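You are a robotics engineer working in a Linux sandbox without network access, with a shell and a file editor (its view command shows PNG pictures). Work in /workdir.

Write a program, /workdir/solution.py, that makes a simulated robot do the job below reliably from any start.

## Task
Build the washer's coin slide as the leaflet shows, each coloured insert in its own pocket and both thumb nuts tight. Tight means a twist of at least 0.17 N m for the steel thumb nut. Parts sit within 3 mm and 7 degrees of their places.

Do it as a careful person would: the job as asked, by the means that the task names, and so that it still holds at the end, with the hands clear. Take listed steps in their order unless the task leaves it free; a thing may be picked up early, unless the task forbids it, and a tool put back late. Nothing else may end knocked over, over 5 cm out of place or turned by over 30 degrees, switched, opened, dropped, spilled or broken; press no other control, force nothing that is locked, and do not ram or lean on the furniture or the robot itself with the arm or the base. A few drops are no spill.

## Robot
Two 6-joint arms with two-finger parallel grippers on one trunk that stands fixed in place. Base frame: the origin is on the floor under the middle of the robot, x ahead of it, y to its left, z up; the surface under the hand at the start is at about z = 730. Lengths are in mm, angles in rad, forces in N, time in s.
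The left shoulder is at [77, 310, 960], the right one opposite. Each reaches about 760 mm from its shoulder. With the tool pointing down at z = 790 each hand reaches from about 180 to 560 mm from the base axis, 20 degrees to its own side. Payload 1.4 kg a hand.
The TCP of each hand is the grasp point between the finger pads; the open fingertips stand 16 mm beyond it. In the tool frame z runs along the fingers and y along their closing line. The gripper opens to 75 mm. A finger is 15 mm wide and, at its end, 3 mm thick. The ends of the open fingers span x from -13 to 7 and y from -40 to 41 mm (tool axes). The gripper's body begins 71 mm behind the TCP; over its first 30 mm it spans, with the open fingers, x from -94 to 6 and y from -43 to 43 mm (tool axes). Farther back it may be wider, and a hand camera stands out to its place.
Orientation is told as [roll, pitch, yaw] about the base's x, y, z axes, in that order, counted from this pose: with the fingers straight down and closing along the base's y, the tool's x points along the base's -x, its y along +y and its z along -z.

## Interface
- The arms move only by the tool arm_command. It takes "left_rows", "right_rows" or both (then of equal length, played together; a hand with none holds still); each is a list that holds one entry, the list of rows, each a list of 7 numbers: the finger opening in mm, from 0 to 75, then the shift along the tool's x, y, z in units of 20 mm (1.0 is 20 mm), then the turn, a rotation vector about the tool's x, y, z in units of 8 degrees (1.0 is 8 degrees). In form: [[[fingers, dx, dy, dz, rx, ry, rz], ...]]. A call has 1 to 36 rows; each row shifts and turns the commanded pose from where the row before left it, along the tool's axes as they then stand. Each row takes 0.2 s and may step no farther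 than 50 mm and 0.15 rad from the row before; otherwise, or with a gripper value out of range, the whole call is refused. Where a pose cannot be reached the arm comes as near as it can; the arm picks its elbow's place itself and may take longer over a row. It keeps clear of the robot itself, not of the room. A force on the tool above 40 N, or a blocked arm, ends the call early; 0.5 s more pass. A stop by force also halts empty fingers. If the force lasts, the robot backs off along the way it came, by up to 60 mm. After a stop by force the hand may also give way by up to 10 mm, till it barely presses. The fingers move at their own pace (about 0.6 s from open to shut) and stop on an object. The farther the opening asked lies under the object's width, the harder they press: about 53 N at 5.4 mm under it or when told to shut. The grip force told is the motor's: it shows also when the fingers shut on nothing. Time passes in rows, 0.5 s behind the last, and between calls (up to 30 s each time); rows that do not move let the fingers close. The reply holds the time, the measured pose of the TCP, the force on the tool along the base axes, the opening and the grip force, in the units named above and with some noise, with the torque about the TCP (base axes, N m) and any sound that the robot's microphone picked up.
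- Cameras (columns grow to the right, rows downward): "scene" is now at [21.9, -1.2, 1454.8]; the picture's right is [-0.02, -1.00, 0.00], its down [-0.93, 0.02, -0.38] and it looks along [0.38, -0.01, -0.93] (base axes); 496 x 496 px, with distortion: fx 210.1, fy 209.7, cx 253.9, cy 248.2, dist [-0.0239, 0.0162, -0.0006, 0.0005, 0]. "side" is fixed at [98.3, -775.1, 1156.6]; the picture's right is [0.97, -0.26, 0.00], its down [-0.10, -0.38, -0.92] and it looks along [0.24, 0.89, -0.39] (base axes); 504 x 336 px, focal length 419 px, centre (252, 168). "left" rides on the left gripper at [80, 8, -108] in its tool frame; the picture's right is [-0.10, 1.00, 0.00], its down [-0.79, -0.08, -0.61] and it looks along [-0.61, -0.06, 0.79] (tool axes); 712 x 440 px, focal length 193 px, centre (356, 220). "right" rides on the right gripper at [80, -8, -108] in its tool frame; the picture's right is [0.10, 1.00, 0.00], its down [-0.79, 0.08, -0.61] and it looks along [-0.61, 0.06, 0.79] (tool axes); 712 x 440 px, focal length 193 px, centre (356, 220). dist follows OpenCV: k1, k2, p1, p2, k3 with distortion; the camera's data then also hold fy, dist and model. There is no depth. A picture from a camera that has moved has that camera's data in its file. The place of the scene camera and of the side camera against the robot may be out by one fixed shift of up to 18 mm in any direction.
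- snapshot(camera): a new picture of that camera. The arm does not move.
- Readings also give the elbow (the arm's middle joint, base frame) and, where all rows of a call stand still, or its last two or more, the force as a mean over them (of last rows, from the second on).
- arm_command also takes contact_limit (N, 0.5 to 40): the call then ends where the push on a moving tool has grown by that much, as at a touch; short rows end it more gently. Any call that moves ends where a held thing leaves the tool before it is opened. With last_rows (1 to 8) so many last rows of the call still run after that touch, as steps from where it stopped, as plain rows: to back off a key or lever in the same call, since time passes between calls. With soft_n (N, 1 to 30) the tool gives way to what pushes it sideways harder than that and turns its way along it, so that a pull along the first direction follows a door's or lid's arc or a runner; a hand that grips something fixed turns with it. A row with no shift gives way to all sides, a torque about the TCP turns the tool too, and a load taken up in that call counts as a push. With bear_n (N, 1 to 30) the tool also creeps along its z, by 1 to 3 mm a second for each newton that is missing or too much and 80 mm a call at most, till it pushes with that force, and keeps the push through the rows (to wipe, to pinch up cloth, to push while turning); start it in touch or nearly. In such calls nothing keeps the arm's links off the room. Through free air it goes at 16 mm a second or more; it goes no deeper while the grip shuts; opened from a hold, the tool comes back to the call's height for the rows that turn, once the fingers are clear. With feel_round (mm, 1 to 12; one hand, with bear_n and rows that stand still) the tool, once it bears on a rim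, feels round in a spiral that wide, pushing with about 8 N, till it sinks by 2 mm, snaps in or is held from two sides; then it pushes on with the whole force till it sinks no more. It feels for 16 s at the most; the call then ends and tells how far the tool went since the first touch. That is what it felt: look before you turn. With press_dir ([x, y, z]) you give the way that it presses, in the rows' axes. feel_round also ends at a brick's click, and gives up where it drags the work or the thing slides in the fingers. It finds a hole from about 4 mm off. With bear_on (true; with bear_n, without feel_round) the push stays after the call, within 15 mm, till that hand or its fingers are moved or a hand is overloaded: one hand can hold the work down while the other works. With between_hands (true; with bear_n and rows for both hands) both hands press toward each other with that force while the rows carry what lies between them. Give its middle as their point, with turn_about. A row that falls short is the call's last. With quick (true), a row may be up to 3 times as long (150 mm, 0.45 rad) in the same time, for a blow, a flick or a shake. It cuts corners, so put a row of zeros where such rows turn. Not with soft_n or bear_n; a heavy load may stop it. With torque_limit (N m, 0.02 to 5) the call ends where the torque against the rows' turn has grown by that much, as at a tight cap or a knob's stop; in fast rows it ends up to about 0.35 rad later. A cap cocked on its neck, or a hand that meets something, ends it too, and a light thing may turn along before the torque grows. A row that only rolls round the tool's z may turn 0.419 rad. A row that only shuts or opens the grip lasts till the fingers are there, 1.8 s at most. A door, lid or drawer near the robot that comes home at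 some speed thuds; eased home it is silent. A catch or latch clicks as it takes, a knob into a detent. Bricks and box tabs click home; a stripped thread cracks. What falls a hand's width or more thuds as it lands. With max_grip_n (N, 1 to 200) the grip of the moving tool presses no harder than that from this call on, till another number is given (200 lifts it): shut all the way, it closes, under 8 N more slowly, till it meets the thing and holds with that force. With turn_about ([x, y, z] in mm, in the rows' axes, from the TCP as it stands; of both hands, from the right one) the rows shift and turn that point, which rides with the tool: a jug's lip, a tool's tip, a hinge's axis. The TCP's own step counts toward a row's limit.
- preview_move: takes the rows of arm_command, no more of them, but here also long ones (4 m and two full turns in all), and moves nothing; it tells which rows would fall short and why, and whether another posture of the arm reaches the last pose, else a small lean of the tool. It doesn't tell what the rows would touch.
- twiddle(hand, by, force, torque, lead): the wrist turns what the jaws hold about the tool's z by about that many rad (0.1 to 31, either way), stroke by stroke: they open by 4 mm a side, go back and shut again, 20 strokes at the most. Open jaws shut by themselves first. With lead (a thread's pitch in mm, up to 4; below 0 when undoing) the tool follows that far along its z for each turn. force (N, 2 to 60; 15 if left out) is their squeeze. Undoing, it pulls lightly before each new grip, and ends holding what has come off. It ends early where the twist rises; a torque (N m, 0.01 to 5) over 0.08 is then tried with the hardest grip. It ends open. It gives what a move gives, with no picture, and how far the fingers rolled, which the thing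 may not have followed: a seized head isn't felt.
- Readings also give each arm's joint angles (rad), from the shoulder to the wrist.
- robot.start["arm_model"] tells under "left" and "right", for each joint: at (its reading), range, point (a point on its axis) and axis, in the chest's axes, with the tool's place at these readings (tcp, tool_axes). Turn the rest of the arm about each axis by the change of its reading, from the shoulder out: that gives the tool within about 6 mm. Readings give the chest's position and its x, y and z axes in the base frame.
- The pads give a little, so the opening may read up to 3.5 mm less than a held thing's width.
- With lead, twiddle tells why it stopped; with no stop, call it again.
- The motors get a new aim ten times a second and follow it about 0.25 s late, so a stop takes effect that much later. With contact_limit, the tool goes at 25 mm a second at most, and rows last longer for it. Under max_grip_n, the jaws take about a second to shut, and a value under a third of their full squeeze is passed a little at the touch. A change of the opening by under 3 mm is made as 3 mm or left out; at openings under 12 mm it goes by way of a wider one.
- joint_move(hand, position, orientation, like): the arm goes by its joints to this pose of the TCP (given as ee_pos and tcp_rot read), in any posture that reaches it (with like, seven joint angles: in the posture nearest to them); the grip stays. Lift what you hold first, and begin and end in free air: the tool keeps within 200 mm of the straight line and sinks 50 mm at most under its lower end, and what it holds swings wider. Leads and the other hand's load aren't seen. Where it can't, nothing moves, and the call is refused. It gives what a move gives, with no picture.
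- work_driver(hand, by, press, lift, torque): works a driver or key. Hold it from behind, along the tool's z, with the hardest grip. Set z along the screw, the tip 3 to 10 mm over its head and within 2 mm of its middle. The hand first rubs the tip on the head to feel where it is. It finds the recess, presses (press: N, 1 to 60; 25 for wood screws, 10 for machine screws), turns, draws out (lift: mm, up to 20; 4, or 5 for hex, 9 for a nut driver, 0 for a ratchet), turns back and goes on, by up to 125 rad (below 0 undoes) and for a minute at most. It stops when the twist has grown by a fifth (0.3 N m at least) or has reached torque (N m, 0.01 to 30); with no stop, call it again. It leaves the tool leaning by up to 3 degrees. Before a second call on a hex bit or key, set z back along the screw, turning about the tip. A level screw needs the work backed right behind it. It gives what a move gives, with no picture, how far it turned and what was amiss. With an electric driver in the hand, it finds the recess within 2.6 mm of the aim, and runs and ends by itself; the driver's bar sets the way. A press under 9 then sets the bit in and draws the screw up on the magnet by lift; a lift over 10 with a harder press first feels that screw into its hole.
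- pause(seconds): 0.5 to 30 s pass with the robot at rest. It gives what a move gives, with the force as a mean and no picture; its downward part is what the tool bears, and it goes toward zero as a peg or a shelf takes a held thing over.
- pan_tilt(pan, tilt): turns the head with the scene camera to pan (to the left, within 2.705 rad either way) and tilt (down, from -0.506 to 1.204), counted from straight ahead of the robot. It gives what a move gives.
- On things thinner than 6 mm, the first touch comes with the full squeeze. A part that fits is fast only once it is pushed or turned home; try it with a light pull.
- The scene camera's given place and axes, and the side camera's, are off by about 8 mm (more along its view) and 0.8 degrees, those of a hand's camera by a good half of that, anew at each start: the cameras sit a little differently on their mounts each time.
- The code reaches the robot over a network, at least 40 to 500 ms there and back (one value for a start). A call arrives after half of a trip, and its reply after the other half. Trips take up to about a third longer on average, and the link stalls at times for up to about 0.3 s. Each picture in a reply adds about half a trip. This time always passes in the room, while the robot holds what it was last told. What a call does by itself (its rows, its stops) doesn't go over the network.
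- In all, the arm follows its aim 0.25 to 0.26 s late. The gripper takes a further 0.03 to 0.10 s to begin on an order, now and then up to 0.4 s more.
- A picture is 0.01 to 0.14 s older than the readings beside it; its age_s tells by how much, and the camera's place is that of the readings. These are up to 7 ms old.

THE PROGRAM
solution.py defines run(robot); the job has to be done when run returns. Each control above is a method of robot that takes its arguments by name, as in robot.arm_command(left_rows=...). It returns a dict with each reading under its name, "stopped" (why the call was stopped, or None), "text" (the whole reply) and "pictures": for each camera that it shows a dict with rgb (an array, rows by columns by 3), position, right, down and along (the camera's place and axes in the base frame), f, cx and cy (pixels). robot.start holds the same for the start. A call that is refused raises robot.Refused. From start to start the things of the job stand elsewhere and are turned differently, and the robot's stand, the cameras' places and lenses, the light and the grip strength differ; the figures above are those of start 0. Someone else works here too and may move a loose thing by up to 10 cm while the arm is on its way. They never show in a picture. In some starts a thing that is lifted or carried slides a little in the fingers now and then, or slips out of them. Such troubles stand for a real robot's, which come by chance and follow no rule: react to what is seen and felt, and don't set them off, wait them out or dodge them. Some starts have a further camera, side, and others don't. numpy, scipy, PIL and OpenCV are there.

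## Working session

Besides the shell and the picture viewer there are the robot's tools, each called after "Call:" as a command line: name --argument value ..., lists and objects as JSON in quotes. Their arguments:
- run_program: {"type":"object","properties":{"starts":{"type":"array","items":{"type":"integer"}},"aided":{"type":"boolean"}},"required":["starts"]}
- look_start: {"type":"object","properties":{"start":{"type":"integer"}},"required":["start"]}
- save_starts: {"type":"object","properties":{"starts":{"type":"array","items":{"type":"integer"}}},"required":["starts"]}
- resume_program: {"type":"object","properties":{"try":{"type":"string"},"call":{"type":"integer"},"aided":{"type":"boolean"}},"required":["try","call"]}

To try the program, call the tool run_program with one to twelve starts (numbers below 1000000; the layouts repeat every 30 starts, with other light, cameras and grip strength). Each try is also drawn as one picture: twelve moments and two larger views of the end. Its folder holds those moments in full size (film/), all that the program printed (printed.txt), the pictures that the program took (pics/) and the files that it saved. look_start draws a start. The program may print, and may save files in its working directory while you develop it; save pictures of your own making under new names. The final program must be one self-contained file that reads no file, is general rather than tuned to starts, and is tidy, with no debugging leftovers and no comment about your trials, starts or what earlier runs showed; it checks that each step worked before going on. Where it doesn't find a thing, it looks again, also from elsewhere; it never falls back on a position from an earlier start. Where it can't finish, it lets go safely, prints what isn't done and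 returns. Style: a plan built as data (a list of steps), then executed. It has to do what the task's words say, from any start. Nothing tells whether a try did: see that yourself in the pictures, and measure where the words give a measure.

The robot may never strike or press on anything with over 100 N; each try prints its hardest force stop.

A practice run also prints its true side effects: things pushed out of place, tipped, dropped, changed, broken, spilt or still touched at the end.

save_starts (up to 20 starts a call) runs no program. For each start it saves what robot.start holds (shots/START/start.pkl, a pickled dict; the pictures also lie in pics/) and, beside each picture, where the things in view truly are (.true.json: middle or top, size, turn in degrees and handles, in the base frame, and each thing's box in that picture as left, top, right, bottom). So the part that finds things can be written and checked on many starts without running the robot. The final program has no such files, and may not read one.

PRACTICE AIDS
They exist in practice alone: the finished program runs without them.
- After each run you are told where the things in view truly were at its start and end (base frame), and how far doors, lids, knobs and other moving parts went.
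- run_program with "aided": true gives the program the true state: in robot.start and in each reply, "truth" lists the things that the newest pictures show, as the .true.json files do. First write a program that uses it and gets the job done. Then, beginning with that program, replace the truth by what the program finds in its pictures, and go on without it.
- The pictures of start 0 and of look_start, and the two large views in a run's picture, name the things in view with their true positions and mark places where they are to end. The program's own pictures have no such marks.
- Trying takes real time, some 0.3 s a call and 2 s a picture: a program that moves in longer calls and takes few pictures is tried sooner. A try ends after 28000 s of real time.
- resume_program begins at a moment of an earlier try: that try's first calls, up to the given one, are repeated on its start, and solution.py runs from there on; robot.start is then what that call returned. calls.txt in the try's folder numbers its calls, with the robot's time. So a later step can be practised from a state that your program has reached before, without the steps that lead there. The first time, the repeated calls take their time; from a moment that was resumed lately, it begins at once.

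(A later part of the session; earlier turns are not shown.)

```bash
cd /workdir && cat src/c_parts.py src/e_arm.py
```

```text
# ---------------------------------------------------------------- the parts
# A part's frame has its origin under its middle, and z up as it is built in; round parts have z along their axis.

QUARTER = math.pi / 2


class Kind:
    """A sort of part.

    tint: mean and spread of its redness, blueness and brightness against the board's wood.
    rests: the ways in which it lies, each with the range of headings that look different.
    grips: pairs of faces to hold it by: the axis across them, their block, and points for the pads to aim at.
    flips: half turns that change nothing. lookalikes: turns that change little.
    weight: in N, where it counts, with the x of the point of balance."""

    def __init__(self, name, shape, tint, rests, grips, flips=(), lookalikes=(), weight=(0, 0), is_round=False,
                 middle=None):
        self.name, self.shape, self.tint, self.rests = name, shape, np.reshape(tint, (2, 3)), rests
        self.grips, (self.weight, self.balance), self.is_round = grips, weight, is_round
        self.points = shape.skin()
        self.middle = (self.points.min(0) + self.points.max(0)) / 2 if middle is None else middle
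        self.radius = np.linalg.norm(self.points - self.middle, axis=1).max()
        self.lookalikes = [self.about_middle(turn) for turn in lookalikes]
        spins = np.arange(24 if is_round else 1) * 15 * DEG
        self.symmetries = np.array([self.about_middle(turn @ rz(a)) for turn in (np.eye(3), *flips) for a in spins])

    def about_middle(self, turn):
        return pose(self.middle - turn @ self.middle, turn)

    def likeness(self, tints):
        """From 0 to 1: how well tints (..., 3) agree with the kind's."""
        return 1 / (1 + (((tints - self.tint[0]) / self.tint[1]) ** 2).sum(-1) / 6) ** 2


class Part:
    """One part, where it is, and how sure that is (the covariance of a twist about its middle)."""

    def __init__(self, kind, T, doubt=None, fit=0.0):
        self.kind, self.T, self.doubt, self.fit = kind, T, doubt, fit
        self.resting, self.built_in, self.inspected = True, False, False
        self.origin, self.in_view = T, None

    def body(self):
        return self.kind.shape, self.T

    def middle(self):
        return apply(self.T, self.kind.middle)


def roller_shape():
    return Shape(2.5).post(0, 0, 9, 0, 18).ring(0, 0, 3.7, 18).ring(0, 0, 3.7, 0, -1)


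def carrier_shape():
    shape = Shape(3.5).box(-101, 101, -29, 29, 0, 12.8, chamfer=1.5).box(87.8, 101, -23.1, 23.1, 12.8, 33.6)
    shape.rim(-90.8, -77.1, -7, 7, 12.8).rim(-67, -15, -6.64, 6.64, 12.8)
    for x, y in product((7, 53), (-19, 0, 19)):
        shape.rim(x - 13.5, x + 13.5, y - 4.6, y + 4.6, 12.8)
    return shape


def ratchet_shape():
    """Of the teeth's ridges, only the outer two stand out in a picture."""
    shape = Shape(2.5).box(-25.5, 25.5, -6, 6, 0, 18, chamfer=1.5, edges=("low", "side"))
    for side, (x, z) in product((-1, 1), ((25.5, 18), (21, 21))):
        shape.line(np.array([side * x, -6, z]), np.array([side * x, 6, z]), UP, np.array([side, 0, 0]))
    for x in range(-21, 22, 6):
        ends = [np.array([[x - 3, y, 18], [x, y, 21], [x + 3, y, 18]], float) for y in (-6, 6)]
        shape.solid(*ends, ())
        for end, k in product(ends, (0, 2)):
            shape.line(end[k], end[1], unit([0, end[0, 1], 0]), unit([k - 1, 0, 1]))
    return shape


def insert_shape(slotted):
    shape = Shape(2.0).box(-13, 13, -4, 4, 0, 27, chamfer=1.5)
    return shape.rim(-11.5, 11.5, -2, 2, 27) if slotted else shape


def cover_shape():
    shape = Shape(4.0).box(-71, 71, -50, 50, 0, 6).box(-39, 12.8, -8, 8, 6, 26).rim(-35.1, 8.9, -3.05, 3.05, 26)
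    return shape.ring(26, 40, 3.75, 6).ring(26, -40, 3.75, 6)


def nut_shape():
    shape = Shape(2.5).post(0, 0, 7, 0, 5.6).post(0, 0, 12.3, 5.6, 16.3).ring(0, 0, 2.6, 16.3).ring(0, 0, 2.6, 0, -1)
    for rib in raised(circle(0, 0, 12.3, RIBS), 0):
        shape.line(rib + 5.6 * UP, rib + 16.3 * UP, unit(rib), unit(rib), 0)
    return shape


RIBS = int(__import__("os").environ.get("RIBS", 16))
def along(axis, *places):
    return [place * np.eye(3)[axis] for place in places]


UPRIGHT, ON_FACE, ON_SIDE, ON_HEAD = np.eye(3), rx(QUARTER), ry(QUARTER), rx(math.pi)
HALF_TURN = [rz(math.pi)]
QUARTER_TURNS = [ry(k * QUARTER) for k in (1, 2, 3)]
INSERT_BLOCK, PLATE_BLOCK = (-13, 13, -4, 4, 1.5, 27), (-21.5, 21.5, -2.5, 2.5, 0, 42)

ROLLER = Kind("guide roller", roller_shape(), [-0.15, 0.25, 0.0, 0.06, 0.08, 0.2], [(UPRIGHT, 0), (ON_SIDE, math.pi)],
              [(1, (-3.5, 3.5, -9, 9, 0, 18), along(2, 9, 12)), (2, (-7, 7, -7, 7, 0, 18), along(2, 9))],
              flips=[ON_HEAD], is_round=True)
CARRIER = Kind("coin carrier", carrier_shape(), [-0.16, 0.2, -0.3, 0.1, 0.15, 0.5], [(UPRIGHT, 2 * math.pi)],
               [(0, (87.8, 101, -23.1, 23.1, 12.8, 33.6), [(94.4, y, 21) for y in (0, 4, -4)]),
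                (1, (-101, 101, -29, 29, 1.5, 12.8), [(x, 0, 6) for x in (10, 14, 6, 18, 2)])],
               lookalikes=HALF_TURN, weight=(1.9, 12))
RATCHET = Kind("ratchet bar", ratchet_shape(), [0.1, -0.5, -0.75, 0.1, 0.18, 0.35],
               [(UPRIGHT, math.pi), (ON_FACE, math.pi)],
               [(axis, (-25.5, 25.5, -6, 6, 1.5, 18.5), along(2, 11, 15, 7)) for axis in (1, 0)],
               flips=HALF_TURN, lookalikes=[ON_HEAD])
SPRING = Kind("return spring", Shape(2.5).post(0, 0, 7.5, 0, 43), [0.5, 0.14, -0.9, 0.2, 0.15, 0.3], [(ON_SIDE, math.pi)],
              [(1, (-3.5, 3.5, -7.5, 7.5, 0, 43), along(2, 21.5, 26, 32)),
               (2, (-6, 6, -6, 6, 0, 43), [(0, 0, 21.5), (3.5, 0, 21.5)])],
              flips=[ON_HEAD], is_round=True)
YELLOW, BLUE, GREEN, BLACK = (
    Kind(name + " insert", insert_shape(name != "black"), tint, [(UPRIGHT, math.pi), (ON_FACE, QUARTER)],
         [(0, INSERT_BLOCK, along(2, 19, 14, 23)), (1, INSERT_BLOCK, along(2, 19, 14, 23)),
          (2, (-13, 13, -4, 4, 0, 27), along(2, 13.5))], flips=HALF_TURN, lookalikes=QUARTER_TURNS)
    for name, tint in (("yellow", [0.05, -0.8, -0.4, 0.1, 0.2, 0.35]), ("blue", [-0.33, 0.65, -0.8, 0.15, 0.17, 0.35]),
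                       ("green", [-0.6, -0.14, -0.55, 0.15, 0.15, 0.35]),
                       ("black", [-0.06, 0.12, -1.15, 0.11, 0.14, 0.35])))
COVER = Kind("chute cover", cover_shape(), [-0.44, 0.55, -0.1, 0.1, 0.1, 0.3], [(UPRIGHT, 2 * math.pi)],
             [(0, (-39, 12.8, -8, 8, 6, 26), [(-13.1, 0, 16)]), (1, (-39, 12.8, -8, 8, 6, 26), [(-2, 0, 16)])],
             lookalikes=HALF_TURN, weight=(1.3, -2))
NUT = Kind("thumb nut", nut_shape(), [-0.11, 0.18, -0.42, 0.11, 0.18, 0.45],
           [(UPRIGHT, 0), (ON_HEAD, 0), (ON_SIDE, 2 * math.pi), (ry(46.6 * DEG), 2 * math.pi)],
           [(1, (-4.5, 4.5, -12.3, 12.3, 5.6, 16.3), along(2, 11)), (2, (-5, 5, -5, 5, 0, 16.3), along(2, 8.15))],
           lookalikes=[ON_HEAD], is_round=True, middle=11 * UP)
PLATE = Kind("price plate", Shape(2.5).box(*PLATE_BLOCK), [-0.05, 0.14, -0.15, 0.1, 0.12, 0.3],
             [(rz(-math.pi), math.pi), (ON_FACE, QUARTER)], [(axis, PLATE_BLOCK, along(2, 30, 35)) for axis in (0, 1)],
             lookalikes=QUARTER_TURNS)


# ---------------------------------------------------------------- what the readings mean

LINK_WEIGHTS = np.array([11.8, 9.8, 4.4, 3.9, 7.4])
NO_LOAD = 0.0, np.zeros(3)


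def weight_torques(hand, q, load):
    """The torques (N m) on the joints from the arm's own weight, and from a load (N, point on the tool)."""
    T, points, axes = chain(hand, q)
    centres = np.vstack([(points[1:4] + points[2:5]) / 2, apply(T, [[-44, 0, -146], [-40, 0, -90], load[1]])])
    levers = np.triu((np.cross(centres - points[:, None], -UP) * axes[:, None]).sum(2), -1) / 1000
    return levers[:, :5] @ LINK_WEIGHTS, levers[:, 5] * load[0]


class Calibration:
    """Where an arm's tool and camera truly are in the work frame, learnt from the camera's pictures.

    Its errors are: a twist of the arm's foot, a twist of the camera's mount, and for each joint
    an offset and a sag under torque. A stance is the joint angles and the torques on them."""

    SPREAD = np.r_[[20] * 3, [0.03] * 3, [4.5] * 3, [0.008] * 3, [0.05] * 6, [0.001, 0.002, 0.003, 0.01, 0.01, 0.01]]
    SLOP = np.diag(np.r_[[0.35] * 3, [0.0012] * 3] ** 2)
    HEADING_SLOP = 0.0015
    FINGER_SLOP = np.diag(np.r_[[1.0] * 3, [0.003] * 3] ** 2)

    def __init__(self, hand, board, fingers=(np.zeros(6), np.zeros((6, 6)))):
        self.hand, self.board = hand, board
        self.sightings = {}
        self.fingers = fingers[0], np.linalg.solve(np.eye(6) + fingers[1] @ self.FINGER_SLOP, fingers[1])
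        self.adopt(0 * self.SPREAD)
        self.solve()

    def adopt(self, errors):
        self.errors, self.offsets = errors, errors[12:18]
        self.foot = apply(inv(self.board), [60.0, 300.0 * SIDE[self.hand], 960.0])
        self.base, self.local = nudged(inv(self.board), errors[:6], self.foot), HOME
        self.mount = nudged(CAMERA_MOUNT[self.hand], errors[6:12], CAMERA_MOUNT[self.hand][:3, 3])

    def stance(self, q, load):
        return q, sum(weight_torques(self.hand, q, load))

    def tool(self, stance):
        return self.local @ self.base @ forward(self.hand, stance[0] + self.offsets + self.errors[18:] * stance[1])

    def camera(self, stance):
        """The camera's pose, and how it twists with each of the errors."""
        q, torques = stance
        T, points, axes = chain(self.hand, q + self.offsets + self.errors[18:] * torques)
        T, points, axes = self.base @ T, apply(self.base, points), axes @ self.base[:3, :3].T
        camera = T @ self.mount
        foot = np.eye(6)
        foot[:3, 3:] = np.cross(np.eye(3), camera[:3, 3] - self.foot - self.errors[:3]).T
        joints = np.vstack([np.cross(axes, camera[:3, 3] - points).T, axes.T])
        return camera, np.hstack([foot, np.kron(np.eye(2), T[:3, :3]), joints, joints * torques])

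    def expect(self, stance):
        """The camera's pose and its covariance."""
        camera, J = self.camera(stance)
        return camera, J @ self.covariance @ J.T + 2 * self.slop(J)

    def slop(self, J):
        return self.SLOP + np.outer(J[:, 12], J[:, 12]) * self.HEADING_SLOP ** 2

    def trust(self, picture):
        """For as long as the arm stays near, its tool is taken to be where this picture shows it."""
        self.local = picture.pose @ inv(self.camera(picture.stance)[0])

    def learn(self, picture, H, b):
        """Takes in where a picture shows the camera to be: H and b are the normal equations at that pose."""
        soften = np.linalg.inv(np.eye(6) + H @ self.slop(self.camera(picture.stance)[1]))
        self.sightings[picture.number] = picture.stance, picture.pose, soften @ H, soften @ b
        self.solve()

    def solve(self):
        for _ in range(3):
            H = np.diag(self.SPREAD ** -2)
            b = -H @ self.errors
            H[6:12, 6:12] += self.fingers[1]
            b[6:12] += self.fingers[1] @ (self.fingers[0] - self.errors[6:12])
            for stance, seen, own_H, own_b in self.sightings.values():
                camera, J = self.camera(stance)
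                miss = twist_between(camera, seen, seen[:3, 3])
                trust = 1 / (1 + miss @ own_H @ miss / 30) if len(self.sightings) > 4 and _ else 1
                H += trust * J.T @ own_H @ J
                b += trust * J.T @ (own_b - own_H @ miss)
            self.covariance = np.linalg.inv(H)
            self.adopt(self.errors + self.covariance @ b)

    def reach(self, poses):
        """Rough joint readings for tool poses, and the room that they leave to the joints' limits."""
        return inverse(self.hand, inv(self.local @ self.base) @ poses, self.offsets)

    def aim(self, T, load):
        q, torques = self.stance(self.reach(T)[0], load)
        return q - self.errors[18:] * torques


# ---------------------------------------------------------------- moving an arm
# Friction stops each joint short of its command, by a lag that grows with the torque that the joint bears.

IDLE_LAGS = np.array([[-11, -8, -8, -12, -13, -13], [10, 4, 4, 13, 13, 12]]) / 1000
LOAD_LAGS = np.array([[0, -2.6, -2.2, -5.5, -18, 0], [0, 1.9, 1.6, 4.5, 16, 0]]) / 1000
PLAY = np.array([3.4, 1.5, 0.8, 1.0, 2.0, 1.3]) / 1000
STEP_NOISE = np.array([1.7, 3.0, 7.0, 3.5, 2.0, 2.0]) / 1000
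STIFFNESS = np.array([80.0, 80.0, 80.0, 5.0, 5.0, 5.0])
LATE_ROWS = np.array([0.0, 0.0, 0.0, 1.1, 1.1, 1.1])
READING_WEIGHTS = np.r_[[0.15] * 3, [0.0007] * 3] ** -2
BODY_MARGIN = 11.0
JOINT_SETS = np.array(list(product((0, 1), repeat=6)))[1:]
TRACE = []


class Arm:
    """Moves one arm in the work frame."""

    def __init__(self, robot, hand):
        self.robot, self.hand = robot, hand
        self.model = Calibration(hand, pose([480, 0, BOARD_HEIGHT]))
        self.opening, self.load, self.held = FULL_OPENING, NO_LOAD, None
        self.wood = np.zeros(3)
        self.extra_lags, self.usual_fit = np.zeros((2, 6)), 0.6
        self.command, self.q = None, np.full(6, 9.0)
        self.read(robot.start)

    def read(self, reply):
        self.reply, self.width = reply, reply[self.hand + "_gripper_width"]
        q = np.array(reply[self.hand + "_joint angles"])[[0, 1, 3, 4, 5, 6]]
        turn = Rotation.from_euler("xyz", reply[self.hand + "_tcp_rot"]).as_matrix() @ TOOL_DOWN
        self.refine(q, pose(reply[self.hand + "_ee_pos"], turn))

    def refine(self, q, told):
        """Works out the joint angles from their readings, a reading of the tool's pose and the motors' play."""
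        J = jacobian(self.hand, q)
        miss, weighted = twist_between(told, forward(self.hand, q), told[:3, 3]), J.T * READING_WEIGHTS
        self.reading = q + np.linalg.solve(weighted @ J + READING_WEIGHTS[-1] * np.eye(6), weighted @ miss)
        lean = np.zeros(6)
        if self.command is not None:
            back, forth = self.lags(q)
            lean = np.clip((2 * (self.command - self.reading) - back - forth) / (forth - back), -1.2, 1.2)
            lean[0] = math.tanh(3 * lean[0])
        heading, self.q = self.q[0], self.reading - PLAY * lean
        if abs(self.reading[0] - heading) < PLAY[0] + 0.0004:
            self.q[0] = heading

    def lags(self, q):
        """The lag of each joint, going backward and forward."""
        own, borne = weight_torques(self.hand, q, self.load)
        return IDLE_LAGS + LOAD_LAGS * np.abs(own + borne) - borne / STIFFNESS + self.extra_lags

    def stance(self):
        return self.model.stance(self.q, self.load)

    def tool(self):
        return self.model.tool(self.stance())

    def recommand(self):
        """Gives the arm a fresh command where it stands, so that the command is known again."""
        self.extra_lags -= self.extra_lags.mean(0)
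        self.command = self.allowed(self.q + self.lags(self.q).mean(0))
        T = forward(self.hand, self.command)
        angles = Rotation.from_matrix(T[:3, :3] @ TOOL_DOWN).as_euler("xyz")
        try:
            self.read(self.robot.joint_move(hand=self.hand, position=T[:3, 3].tolist(), orientation=angles.tolist(),
                                            like=np.insert(self.command, 2, 0).tolist()))
        except self.robot.Refused:
            self.command = self.reading

    def allowed(self, q):
        """A command near q that the robot will follow: within the joints' limits and clear of its own body."""
        T, opening = forward(self.hand, q), max(self.opening, self.width)
        if meets_body(self.hand, T[None], opening, BODY_MARGIN)[0]:
            ways_out = np.array([pose(size * way) @ T for size in range(2, 42, 2) for way in (np.eye(3)[0], UP)])
            q = inverse(self.hand, ways_out[meets_body(self.hand, ways_out, opening, BODY_MARGIN).argmin()])[0]
        return np.clip(q, JOINT_LOW + 0.005, JOINT_HIGH - 0.005)

    def span(self, a, b):
        """The length of a step between joint angles, in rows of the greatest size."""
        speed = jacobian(self.hand, (a + b) / 2) @ (b - a)
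        return max(np.linalg.norm(speed[:3]) / 48, np.linalg.norm(speed[3:]) / 0.143, np.abs(b - a).max() / 0.25)

    def send(self, commands, grip=None, **options):
        """Plays a list of joint commands, after a change of grip if one is given; tells whether all of them ran."""
        rows, last = [], self.command
        if grip is not None:
            rows, self.opening = [[grip] + [0] * 6], grip
        for q in map(self.allowed, commands):
            poses = forward(self.hand, np.linspace(last, q, int(self.span(last, q)) + 2))
            for step in (inv(a) @ b for a, b in zip(poses, poses[1:])):
                rows.append(np.r_[self.opening, step[:3, 3] / 20, rotvec(step[:3, :3]) / (8 * DEG)].round(6).tolist())
            last = q
        self.command = last
        for first in range(0, len(rows), 36):
            reply = self.robot.arm_command(**{self.hand + "_rows": [rows[first:first + 36]]}, **options)
            if reply["stopped"] or any("out of reach" in key for key in reply):
                self.command = None
                break
        width = self.width
        self.read(reply)
        if self.held and self.width < width - 2:
            raise Mishap("the %s slipped" % self.held.kind.name)
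        return self.command is not None

    def follow(self, way, pace, rest=2, **options):
        """Leads the joints along a way, by about pace mm a row; joints that stay are left slack."""
        if self.command is None:
            self.recommand()
        way = np.vstack([self.q, way])
        lengths = np.cumsum([0] + [48 * self.span(a, b) + 1e-6 for a, b in zip(way, way[1:])])
        count = int(lengths[-1] / pace) + 2
        count += 2 * (pace > 12)
        speeds = np.minimum(np.minimum(np.arange(count) + 1, (np.arange(count)[::-1] + 1) ** 2 * min(1, 9 / pace)), 2.4)
        path = np.array([np.interp(np.cumsum(speeds) / speeds.sum() * lengths[-1], lengths, x) for x in way.T]).T
        commands, sense, reached = [], np.zeros(6), self.q
        for q, step in zip(path, np.diff(np.vstack([self.q, path]), axis=0)):
            moving = np.abs(q - reached) > 0.0006
            sense, reached = np.where(moving, np.sign(q - reached), sense), np.where(moving, q, reached)
            back, forth = self.lags(q)
            held = q + (back + forth) / 2 + sense * (forth - back) / 2
            commands.append(held + LATE_ROWS * step)
        return self.send(commands + [held] * rest, **options)

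    def learn_lags(self, start, end):
        """Takes in how far the joints stopped from the end of a gentle move in free air."""
        asked = np.sign(end - start) * (np.abs(end - start) > 0.001)
        surprise = np.clip(end - self.q, -0.012, 0.012) * (asked != 0)
        surprise = np.where(np.abs(self.q - start) > 0.0012, surprise, surprise + 0.002 * asked)
        self.extra_lags += surprise * (0.35 + 0.15 * asked * [[-1], [1]])

    def line(self, goal, pace=8.0, free=True):
        """Moves the tool straight to a pose."""
        start, q = self.tool(), self.q
        twist = twist_between(goal, start, start[:3, 3])
        way = [self.model.aim(nudged(start, s * twist, start[:3, 3]), self.load) for s in np.arange(1, 7) / 6]
        done = self.follow(way, pace)
        if done and free:
            self.learn_lags(q, way[-1])
        return done

    def miss(self, goal, point):
        """The twist from the tool to the goal, about a point given in the tool's axes."""
        T = self.tool()
        return twist_between(goal, T, apply(T, point))

    def nudge(self, goal, point, tolerances, free=True, pace=3.5):
        """A short, fine move of a point on the tool, made with those joints that add the least noise."""
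        T, start = self.tool(), self.q
        J = np.kron(np.eye(2), self.model.base[:3, :3]) @ jacobian(self.hand, self.q + self.model.offsets)
        J[:3] += np.cross(J[3:].T, T[:3, :3] @ point).T
        J, miss = J / tolerances[:, None], self.miss(goal, point) / tolerances
        A = J * JOINT_SETS[:, None]
        steps = np.linalg.solve(A.swapaxes(1, 2) @ A + 30 * np.eye(6), (miss @ A)[..., None])[..., 0]
        costs = ((steps @ J.T - miss) ** 2).sum(1) + 0.7 * ((A * STEP_NOISE) ** 2).sum((1, 2))
        end = start + steps[costs.argmin()]
        done = self.follow([end], pace, 3)
        if done and free:
            self.learn_lags(start, end)
        return done

    def settle(self, goal, point, tolerances, tries=6):
        """Nudges till the point is within the tolerances (x, y, z and three turns) of its place."""
        for left in range(tries, -1, -1):
            TRACE.append(self.miss(goal, point))
            if np.abs(self.miss(goal, point) / tolerances).max() < 1:
                return True
            if not left or not self.nudge(goal, point, tolerances):
                return False

    def travel(self, goal, terrain, clearance=15.0):
        """Goes to a tool pose by the joints, rising over whatever is in the way."""
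        self.model.local = HOME
        start, end = self.model.reach(np.array([self.tool(), goal]))[0]
        way = np.linspace(start, end, int(2.5 * self.span(start, end)) + 3)
        poses = self.model.base @ forward(self.hand, way + self.model.offsets)
        needed = poses[:, 2, 3] + terrain.depth(poses, self.points(), 2) + clearance
        level = np.linspace(poses[0, 2, 3], poses[-1, 2, 3], len(poses))
        needed = np.max([np.pad(needed, 2, "edge")[k:k + len(poses)] for k in range(5)] + [level], 0)
        poses[:, 2, 3] = np.minimum(np.maximum.accumulate(needed), np.maximum.accumulate(needed[::-1])[::-1])
        return self.follow([self.model.aim(T, self.load) for T in list(poses) + [goal]], 36.0)

    def swing(self, goal, centre, angle, **options):
        """Turns the tool about an upright axis, by about the angle, so that it ends at the goal."""
        start = nudged(goal, np.r_[0, 0, 0, -angle * UP], centre)
        offset = twist_between(self.tool(), start, centre)
        way = [nudged(nudged(start, (1 - s) * offset, centre), np.r_[0, 0, 0, s * angle * UP], centre)
               for s in np.linspace(0, 1, int(abs(angle) / 0.1) + 2)[1:]]
        return self.follow([self.model.aim(T, self.load) for T in way], 46.0, **options)

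    def snapshot(self):
        """A picture of the hand's camera, posed as the readings suggest."""
        picture = Picture(self.robot.snapshot(camera=self.hand)["pictures"][self.hand])
        self.refine(self.reading, picture.told @ inv(CAMERA_MOUNT[self.hand]))
        picture.hand, picture.stance, picture.opening = self.hand, self.stance(), round(self.width)
        picture.wood = self.wood
        return picture

    def grip(self, opening, **options):
        self.opening = opening
        self.read(self.robot.arm_command(**{self.hand + "_rows": [[[opening] + [0] * 6] * 2]}, **options))

    def carried(self):
        """The pose of the held part in the tool's axes."""
        return self.model.mount @ self.held.in_view

    def points(self):
        """Points over the gripper and what it holds, to be kept clear of things."""
        points = gripper_points(round(self.width if self.held else max(self.opening, self.width)), self.hand)
        if self.held:
            load = apply(self.carried(), self.held.kind.points)
            points = np.vstack([points, np.c_[load, np.zeros(len(load))]])
        return points
```

```bash
cd /workdir && cat src/d_vision.py src/f_views.py
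```

```text
# ---------------------------------------------------------------- pictures

class Picture:
    """A picture with the pose of its camera: as told by the robot, and as worked out in the work frame."""

    numbers = itertools.count()

    def __init__(self, data):
        self.number = next(self.numbers)
        self.rgb = np.ascontiguousarray(data["rgb"])
        self.focal = np.array([data["f"], data.get("fy", data["f"])], float)
        self.centre = np.array([data["cx"], data["cy"]]) - 0.5
        self.distortion = data.get("dist")
        u, _, v = np.linalg.svd(np.column_stack([data["right"], data["down"], data["along"]]))
        self.told = pose(data["position"], u @ v)
        self.pose = self.told
        self.free = np.ones(self.rgb.shape[:2], np.uint8)
        self.thin_edges, self.wood = None, np.zeros(3)

    def pixels(self, local):
        """Where points given in the camera's own axes show."""
        flat = local[..., :2] / np.maximum(local[..., 2:], 1.0)
        if self.distortion is not None:
            r2 = np.minimum((flat * flat).sum(-1, keepdims=True), 3.0)
            flat = flat * (1 + self.distortion[0] * r2 + self.distortion[1] * r2 * r2)
        return flat * self.focal + self.centre

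    def project(self, points):
        return self.pixels((points - self.pose[:3, 3]) @ self.pose[:3, :3])

    def shows(self, pixels):
        return pick(self.free, pixels, cv2.INTER_NEAREST) > 0

    def around(self, point, radius):
        """The cut-out that shows a ball about the point, with its scale there in pixels per mm."""
        cut = copy.copy(self)
        corners = self.project(point + radius * np.array(list(product((-1, 1), repeat=3))))
        size = np.array(self.rgb.shape[1::-1])
        low = np.clip(corners.min(0) - 6, 0, size - 12).astype(int)
        high = np.clip(corners.max(0) + 6, low + 12, size).astype(int)
        cut.rgb, cut.free = (np.ascontiguousarray(a[low[1]:high[1], low[0]:high[0]]) for a in (self.rgb, self.free))
        cut.centre, cut.thin_edges = self.centre - low, None
        cut.scale = self.focal[0] / max((point - self.pose[:3, 3]) @ self.pose[:3, 2], 60)
        return cut

    def tints(self, pixels):
        """Redness, blueness and brightness at the pixels, against the board's wood."""
        r, g, b = np.moveaxis(np.log(pick(self.rgb, pixels).astype(np.float32) + 10), -1, 0)
        return np.stack([r - g, b - g, g], -1) - self.wood

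    def grain(self, blur):
        """Twice the direction across the picture's edges, as two channels, smeared over blur pixels."""
        if self.thin_edges is None:
            image = cv2.GaussianBlur(np.sqrt(255 * self.rgb.astype(np.float32) + 2000), (0, 0), 0.7)
            gx, gy = (cv2.Sobel(image, -1, dx, 1 - dx, scale=0.125) for dx in (1, 0))
            doubled = np.dstack([(gx * gx - gy * gy).sum(2), 2 * (gx * gy).sum(2)])
            size, angle = cv2.cartToPolar(doubled[..., 0].copy(), doubled[..., 1].copy())
            rows, columns = np.indices(size.shape, np.float32)
            dx, dy = np.cos(angle / 2), np.sin(angle / 2)
            ridge = np.all([size >= cv2.remap(size, columns + s * dx, rows + s * dy, cv2.INTER_LINEAR)
                            for s in (-1, 1)], 0)
            self.thin_edges = (doubled * (ridge * self.free / (size + 25))[..., None]).astype(np.float16)
        return cv2.GaussianBlur(self.thin_edges.astype(np.float32), (0, 0), blur) * (2.5 * blur)

    def mask(self, bodies, margin):
        """Rules out the parts of the picture that bodies, posed in the camera's axes, fill."""
        self.free = np.zeros_like(self.free)
        self.free[margin:-margin, margin:-margin] = 1
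        for shape, T in bodies:
            for _, corners, _, _ in shape.solids:
                fill(self.free, self, apply(T, corners), margin)


def fill(image, picture, corners, margin, nearest=8.0):
    """Blanks what a convex solid covers; its corners are in the camera's axes."""
    ahead, behind = corners[corners[:, 2] >= nearest], corners[corners[:, 2] < nearest]
    if len(ahead):
        cuts = [a + (b - a) * (a[2] - nearest) / (a[2] - b[2]) for a in ahead for b in behind]
        outline = cv2.convexHull(np.round(picture.pixels(np.vstack([ahead] + cuts))).astype(np.int32))
        cv2.fillConvexPoly(image, outline, 0)
        cv2.polylines(image, [outline], True, 0, 2 * margin + 1)


def pick(image, pixels, interpolation=cv2.INTER_LINEAR):
    """The image's values at pixels (..., 2); zero outside it."""
    flat = np.asarray(pixels, np.float32).reshape(-1, 2)
    padded = np.zeros((len(flat) // 256 + 1, 256, 2), np.float32)
    padded.reshape(-1, 2)[:len(flat)] = flat
    values = np.concatenate([cv2.remap(image, padded[i:i + 16384], None, interpolation)
                             for i in range(0, len(padded), 16384)])
    return values.reshape((-1,) + image.shape[2:])[:len(flat)].reshape(np.shape(pixels)[:-1] + image.shape[2:])


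class Outline:
    """The bits of a body's edges that one picture shows."""

    def __init__(self, picture, shape, T, others=(), reach=np.inf):
        eye = picture.pose[:3, 3]
        rows = shape.seen_from(apply(inv(T), eye))
        points = apply(T, rows[:, :3])
        keep = picture.shows(picture.project(points)) & (np.linalg.norm(points - eye, axis=1) < reach)
        for other, place in others:
            back = inv(place)
            keep[keep] = ~other.hides(apply(back, points[keep]), apply(back, eye), 0.7)
        self.picture, self.rows, self.share = picture, rows[keep], keep.mean()

    def template(self, T):
        """The bits of edge as points, with the grain that each should lie on, weighted by its length."""
        points = apply(T, self.rows[:, :3])
        along = (self.picture.project(points + 0.1 * self.rows[:, 3:6] @ T[:3, :3].T) - self.picture.project(points)) * 10
        x, y = unit(along).T
        return points, np.c_[y * y - x * x, -2 * x * y] * np.linalg.norm(along, axis=1, keepdims=True) * self.rows[:, 6:7]

    def measure(self, T, pivot, spread):
        """Looks for the edges near where they should be.

        Gives the pixels that each bit moves per unit of a twist of the body, how far off it is, its weight,
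        and the length of edge that it stands for."""
        picture, camera = self.picture, self.picture.pose
        points = apply(T, self.rows[:, :3])
        local = (points - camera[:3, 3]) @ camera[:3, :3]
        pixels = picture.pixels(local)
        along = (picture.pixels(local + 0.1 * self.rows[:, 3:6] @ T[:3, :3].T @ camera[:3, :3]) - pixels) * 10
        extent = np.minimum(1.0, np.linalg.norm(along, axis=1) * self.rows[:, 6] / 2.5) * self.rows[:, 7]
        along = unit(along)
        normal = np.c_[-along[:, 1], along[:, 0]]
        offset, strength = nearest_edge(picture.rgb, pixels, normal, along, spread)
        depth = np.maximum(local[:, 2:], 1.0)
        slope = np.c_[normal, -(normal * local[:, :2]).sum(1, keepdims=True) / depth] * picture.focal[0] / depth
        slope = slope @ camera[:3, :3].T
        weight = extent * np.minimum(strength / 20, 1) / (1 + (offset / (1.5 * spread)) ** 2) ** 2
        return np.c_[slope, np.cross(points - pivot, slope)], offset, weight, extent


def nearest_edge(rgb, pixels, normal, along, spread):
    """Offset along the normal, and strength, of the likeliest step in colour near each pixel."""
    reach = math.ceil(max(2.5, 2.5 * spread))
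    offsets = np.arange(-reach - 1, reach + 1.1, 0.5)
    line = pixels[:, None] + offsets[:, None] * normal[:, None]
    profile = sum(pick(rgb, line + s * along[:, None], cv2.INTER_CUBIC).astype(np.float32) for s in (-0.9, 0, 0.9))
    step = np.linalg.norm(profile[:, 2:] - profile[:, :-2], axis=2) / 3
    middle, offsets = step[:, 1:-1], offsets[2:-2]
    peak = (middle > step[:, 2:]) & (middle >= step[:, :-2]) & (middle > 5)
    score = peak * np.sqrt(middle) * np.exp(-0.5 * (offsets / (1.3 * spread)) ** 2)
    rows, best = np.arange(len(pixels)), score.argmax(1)
    a, b, c = step[rows, best], step[rows, best + 1], step[rows, best + 2]
    found = score[rows, best] > 0
    return found * (offsets[best] + 0.25 * (a - c) / np.minimum(a - 2 * b + c, -1e-6)), found * b


EDGE_NOISE = 0.9


def edge_equations(sightings, pivot, spread):
    """Normal equations of a twist that all the (outline, pose) pairs share, and the share of edge that fits."""
    J, offset, weight, extent = (np.concatenate(x) for x in
                                 zip(*(outline.measure(T, pivot, spread) for outline, T in sightings)))
    weighted = J.T * weight / max(EDGE_NOISE, spread) ** 2 / (1 + weight.sum() / len(sightings) / 150)
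    return weighted @ J, weighted @ offset, (weight.sum() + 5) / (extent.sum() + 14)


def spreads(widest):
    """Search widths in pixels, narrowing from the widest."""
    return [s for s in (8, 6, 4.5, 3.3, 2.4, 1.7, 1.2) if s <= widest] + [0.9, 0.6, 0.6]


def align_camera(picture, bodies, others, expected, doubt):
    """Moves the picture's camera so that the bodies' edges fit; doubt is the covariance of its expected pose."""
    pivot, prior = picture.pose[:3, 3].copy(), np.linalg.inv(doubt)
    for k, spread in enumerate(spreads(np.clip(2 * pixel_doubt(picture, doubt), 1.7, 3.3))):
        if k == 0 or (k % 3 == 0 and spread > 1):
            sightings = [(Outline(picture, shape, T, others + [b for b in bodies if b[1] is not T], 480), T)
                         for shape, T in bodies]
        H, b, fit = edge_equations(sightings, pivot, spread)
        step = np.linalg.solve(H + prior, -b - prior @ twist_between(picture.pose, expected, pivot))
        picture.pose = nudged(picture.pose, step, pivot)
    return H, -b - H @ step, fit


RANDOM = np.random.default_rng(0)


def climb(score, spread, rounds=14, count=300):
    """Random search for the vector that scores best, from zero, first within about the given spread."""
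    mean, root = np.zeros(len(spread)), np.diag(spread)
    for _ in range(rounds):
        tried = mean + RANDOM.standard_normal((count, len(spread))) @ root.T
        scores = score(tried)
        elite = tried[np.argsort(-scores)[:count // 8]]
        root = np.linalg.cholesky(0.75 * np.cov(elite.T) + 0.25 * root @ root.T)
        mean = elite.mean(0)
    return mean, scores.max()


def twisted(points, twists, pivot):
    """The points under each of the twists."""
    turns = Rotation.from_rotvec(twists[:, 3:]).as_matrix().astype(np.float32)
    return (points - pivot).astype(np.float32) @ turns.swapaxes(1, 2) + (pivot + twists[:, None, :3]).astype(np.float32)


# ---------------------------------------------------------------- finding the board

def inside(points, bounds, margin=0.0):
    x, y = points[..., 0], points[..., 1]
    return (x > bounds[0] + margin) & (x < bounds[1] - margin) & (y > bounds[2] + margin) & (y < bounds[3] - margin)


def board_pattern():
    """Points on the table, the board and the housing, with how warm and how green each should look."""
    coarse = np.array(list(product(np.arange(-251, 160, 17.0), np.arange(-436, 390, 17.0), [0.0])))
    fine = np.array(list(product(np.arange(-75, 76, 10.0), np.arange(-152, 125, 10.0), [7.9])))
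    points = np.vstack([coarse[~inside(coarse, PLINTH, -15)], fine])
    board, plinth, steel = inside(points, BOARD), inside(points, PLINTH), inside(points, HOUSING)
    points[:, 2] = np.select([steel, plinth, board], [FLOOR_Z, 7.9, 0], TABLE_Z)
    return points, np.c_[board & ~plinth, plinth & ~steel].astype(np.float32)


def match_board(picture, twists):
    """How well the colours of the board's pattern, under each twist of the work frame, agree with the picture."""
    if not hasattr(picture, "hues"):
        r, g, b = np.log(cv2.GaussianBlur(picture.rgb.astype(np.float32), (0, 0), 1.5) + 12).transpose(2, 0, 1)
        picture.hues = np.dstack([r - b, np.maximum(g - r - np.median(g - r), 0), picture.free.astype(np.float32)])
    points, expected = board_pattern()
    seen = pick(picture.hues, picture.project(twisted(points, twists, np.zeros(3))))
    weight = seen[..., 2:] / (seen[..., 2:].sum(1, keepdims=True) + 1e-6)
    a, b = (x - (weight * x).sum(1, keepdims=True) for x in (seen[..., :2], expected))
    agreement = (weight * a * b).sum(1) / np.sqrt((weight * a * a).sum(1) * (weight * b * b).sum(1) + 1e-9)
    return agreement @ [0.7, 0.3] * np.minimum(seen[..., 2].mean(1) * 5, 1)


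def locate_board(picture):
    """Pose of the work frame in the base frame, from the head's picture, and how well it agrees."""
    picture.pose = pose([-480, 0, -BOARD_HEIGHT]) @ picture.told
    grid = np.array(list(product(range(-200, 201, 25), range(-350, 351, 25), [0], [0], [0], (-0.2, 0, 0.2))), float)
    best = grid[np.concatenate([match_board(picture, part) for part in np.array_split(grid, 6)]).argmax()]
    step, agreement = climb(lambda v: match_board(picture, best + v @ LEVEL), [15, 15, 0.08], 8, 120)
    return pose([480, 0, BOARD_HEIGHT]) @ nudged(np.eye(4), best + step @ LEVEL, np.zeros(3)), agreement


def pixel_doubt(picture, doubt):
    return picture.focal[0] * math.sqrt(np.trace(doubt[:3, :3]) / 220 ** 2 + np.trace(doubt[3:, 3:])) / 1.6


def rough_camera_pose(picture, doubt):
    """Brings a hand camera's pose near enough for the edges to be fitted."""
    start, root, found = picture.pose, np.linalg.cholesky(doubt), np.zeros(6)
    lever = np.eye(6)
    lever[:3, 3:] = np.cross(np.eye(3), -start[:3, 3]).T
    to_twist, width = -(lever @ root).T, pixel_doubt(picture, doubt)
    for blur in (b for b in (9.0, 4.5, 2.2) if b < width):
        points, expected = Outline(picture, FIXTURE, np.eye(4), reach=480).template(np.eye(4))
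        keep = slice(None, None, len(points) // 400 + 1)
        points, expected, grain, now = points[keep], expected[keep], picture.grain(blur), found
        expected = (expected / (np.linalg.norm(expected, axis=1).sum() + 1e-9)).astype(np.float32).ravel()

        def score(v):
            seen = np.clip(pick(grain, picture.project(twisted(points, v @ to_twist, np.zeros(3)))), -1, 1)
            hues = match_board(picture, v @ to_twist) if blur > 8 else 0
            return seen.reshape(len(v), -1) @ expected + hues - 0.004 * ((now + v) ** 2).sum(1)

        step = climb(score, np.full(6, min(1.0, 3 * blur / width)), 12, 240)[0]
        found = found + step
        picture.pose = inv(nudged(np.eye(4), step @ to_twist, np.zeros(3))) @ picture.pose


def locate_fingers(pictures, mount, opening):
    """Where the camera truly sits on the gripper, from the still outline of the fingers in several pictures."""
    blend = copy.copy(pictures[0])
    grey = np.mean([p.rgb.mean(2) for p in pictures], 0)
    blend.rgb = np.repeat(np.sqrt(255 * grey).astype(np.uint8)[..., None], 3, 2)
    blend.pose, blend.free = mount, np.ones_like(blend.free)
    outline = Outline(blend, gripper_shape(opening), np.eye(4))
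    outline.rows = gripper_shape(opening).edges
    points, pivot = outline.rows[:, :3], mount[:3, 3]
    along = unit(blend.project(points + outline.rows[:, 3:6]) - blend.project(points))
    outward = np.c_[along[:, 1], -along[:, 0]] * -np.sign(points[:, 1:2])
    tips = np.where(points[:, 2] > 11, 3.0, 1.0)
    spread, found = np.r_[[5.0] * 3, [0.008] * 3], np.zeros(6)
    for blur, share in ((3.0, 1.0), (1.0, 0.3)):
        image = cv2.GaussianBlur(np.log(grey + 5).astype(np.float32), (0, 0), blur)

        def score(v):
            pixels = blend.project(twisted(points, -found - v, pivot))
            contrast = pick(image, pixels + blur * outward) - pick(image, pixels - blur * outward)
            return contrast @ tips / tips.sum() - 0.002 * (((found + v) / spread) ** 2).sum(1)

        found = found + climb(score, share * spread)[0]
    blend.pose, prior = nudged(mount, found, pivot), np.diag(spread ** -2)
    for width in spreads(1.2):
        H, b, fit = edge_equations([(outline, np.eye(4))], pivot, width)
        step = np.linalg.solve(H + prior, -b - prior @ twist_between(blend.pose, mount, pivot))
        blend.pose = nudged(blend.pose, step, pivot)
    return twist_between(blend.pose, mount, pivot), H, fit


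# ---------------------------------------------------------------- choosing where to look from

def sight_lines(cameras, points, sample, terrain, near=170):
    """Direction from each camera to each point, and how sharply it shows there (0 where it is hidden)."""
    rays = (points - cameras[:, None, :3, 3]).astype(np.float32)
    local = rays @ cameras[:, :3, :3].astype(np.float32)
    distance = np.linalg.norm(rays, axis=2)
    visible = sample.shows(sample.pixels(local)) & (local[..., 2] > 0.5 * distance)
    directions = rays / distance[..., None]
    for back in (22, 32, 45, 65):
        passing = points.astype(np.float32) - back * directions
        visible &= terrain.heights[cells(passing)] < passing[..., 2]
    return directions, visible * np.minimum(-1.6 * directions[..., 2], 1) / np.maximum(distance / near, 1) ** 3


def choose_views(arm, terrain, points, pictures, count, lowest):
    """Tool poses whose pictures add most to what the given ones show of the points.

    With no list of pictures, each view is to show all the points, well within its frame."""
    foot, poses = arm.model.foot, []
    low, high = points[:, :2].min(0) - [160, 110], points[:, :2].max(0) + [20, 110]
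    turns = np.array([tool_turn(yaw, tilt) for yaw, tilt in product((-1.4, -0.7, 0, 0.7, 1.4), (-0.3, 0.05, 0.4, 0.7))])
    for x, y, z in product(np.arange(low[0], high[0], 40), np.arange(low[1], high[1], 40), (lowest, lowest + 45)):
        poses.append(np.tile(pose([x, y, z]), (len(turns), 1, 1)))
        poses[-1][:, :3, :3] = rz(math.atan2(y - foot[1], x - foot[0])) @ turns
    poses = np.concatenate(poses)
    q, room = arm.model.reach(poses)
    good = (room > 0.12) & (q[:, 0] < 1.0) & (q[:, 2] < 2.65)
    good[good] = terrain.depth(poses[good], gripper_points(FULL_OPENING, arm.hand), 2) < -0.4 * lowest
    poses, q = poses[good], q[good]
    if not len(poses):
        return []
    sample = Picture(arm.robot.start["pictures"][arm.hand])
    sample.mask([(gripper_shape(FULL_OPENING), inv(arm.model.mount))], 40 if pictures is None else 16)
    near = min(170, lowest + 65)
    directions, sharpness = sight_lines(poses @ arm.model.mount, points, sample, terrain, near)
    known = np.tile(0.03 * np.eye(3), (len(points), 1, 1))

    def take_in(d, s):
        known[:] += s[:, None, None] * (np.eye(3) - d[:, :, None] * d[:, None, :])

    for picture in pictures or []:
        take_in(*(x[0] for x in sight_lines(picture.pose[None], points, picture, terrain, near)))
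    chosen = []
    for _ in range(count):
        doubt = np.linalg.inv(known).astype(np.float32)
        along = (directions.swapaxes(0, 1) @ doubt * directions.swapaxes(0, 1)).sum(2).T
        gain = np.log1p(sharpness * (np.trace(doubt, axis1=1, axis2=2) - along)).sum(1)
        novelty = np.min([np.linalg.norm(q - q[k], axis=1) for k in chosen] + [np.full(len(q), 1.5)], 0)
        chosen.append((gain * (novelty + (0.3 if pictures is None else 3))).argmax())
        if pictures is not None:
            take_in(directions[chosen[-1]], sharpness[chosen[-1]])
    ordered, last = [], arm.q
    while chosen:
        ordered.append(chosen.pop(np.abs(q[chosen] - last).max(1).argmin()))
        last = q[ordered[-1]]
    return list(poses[ordered])
```

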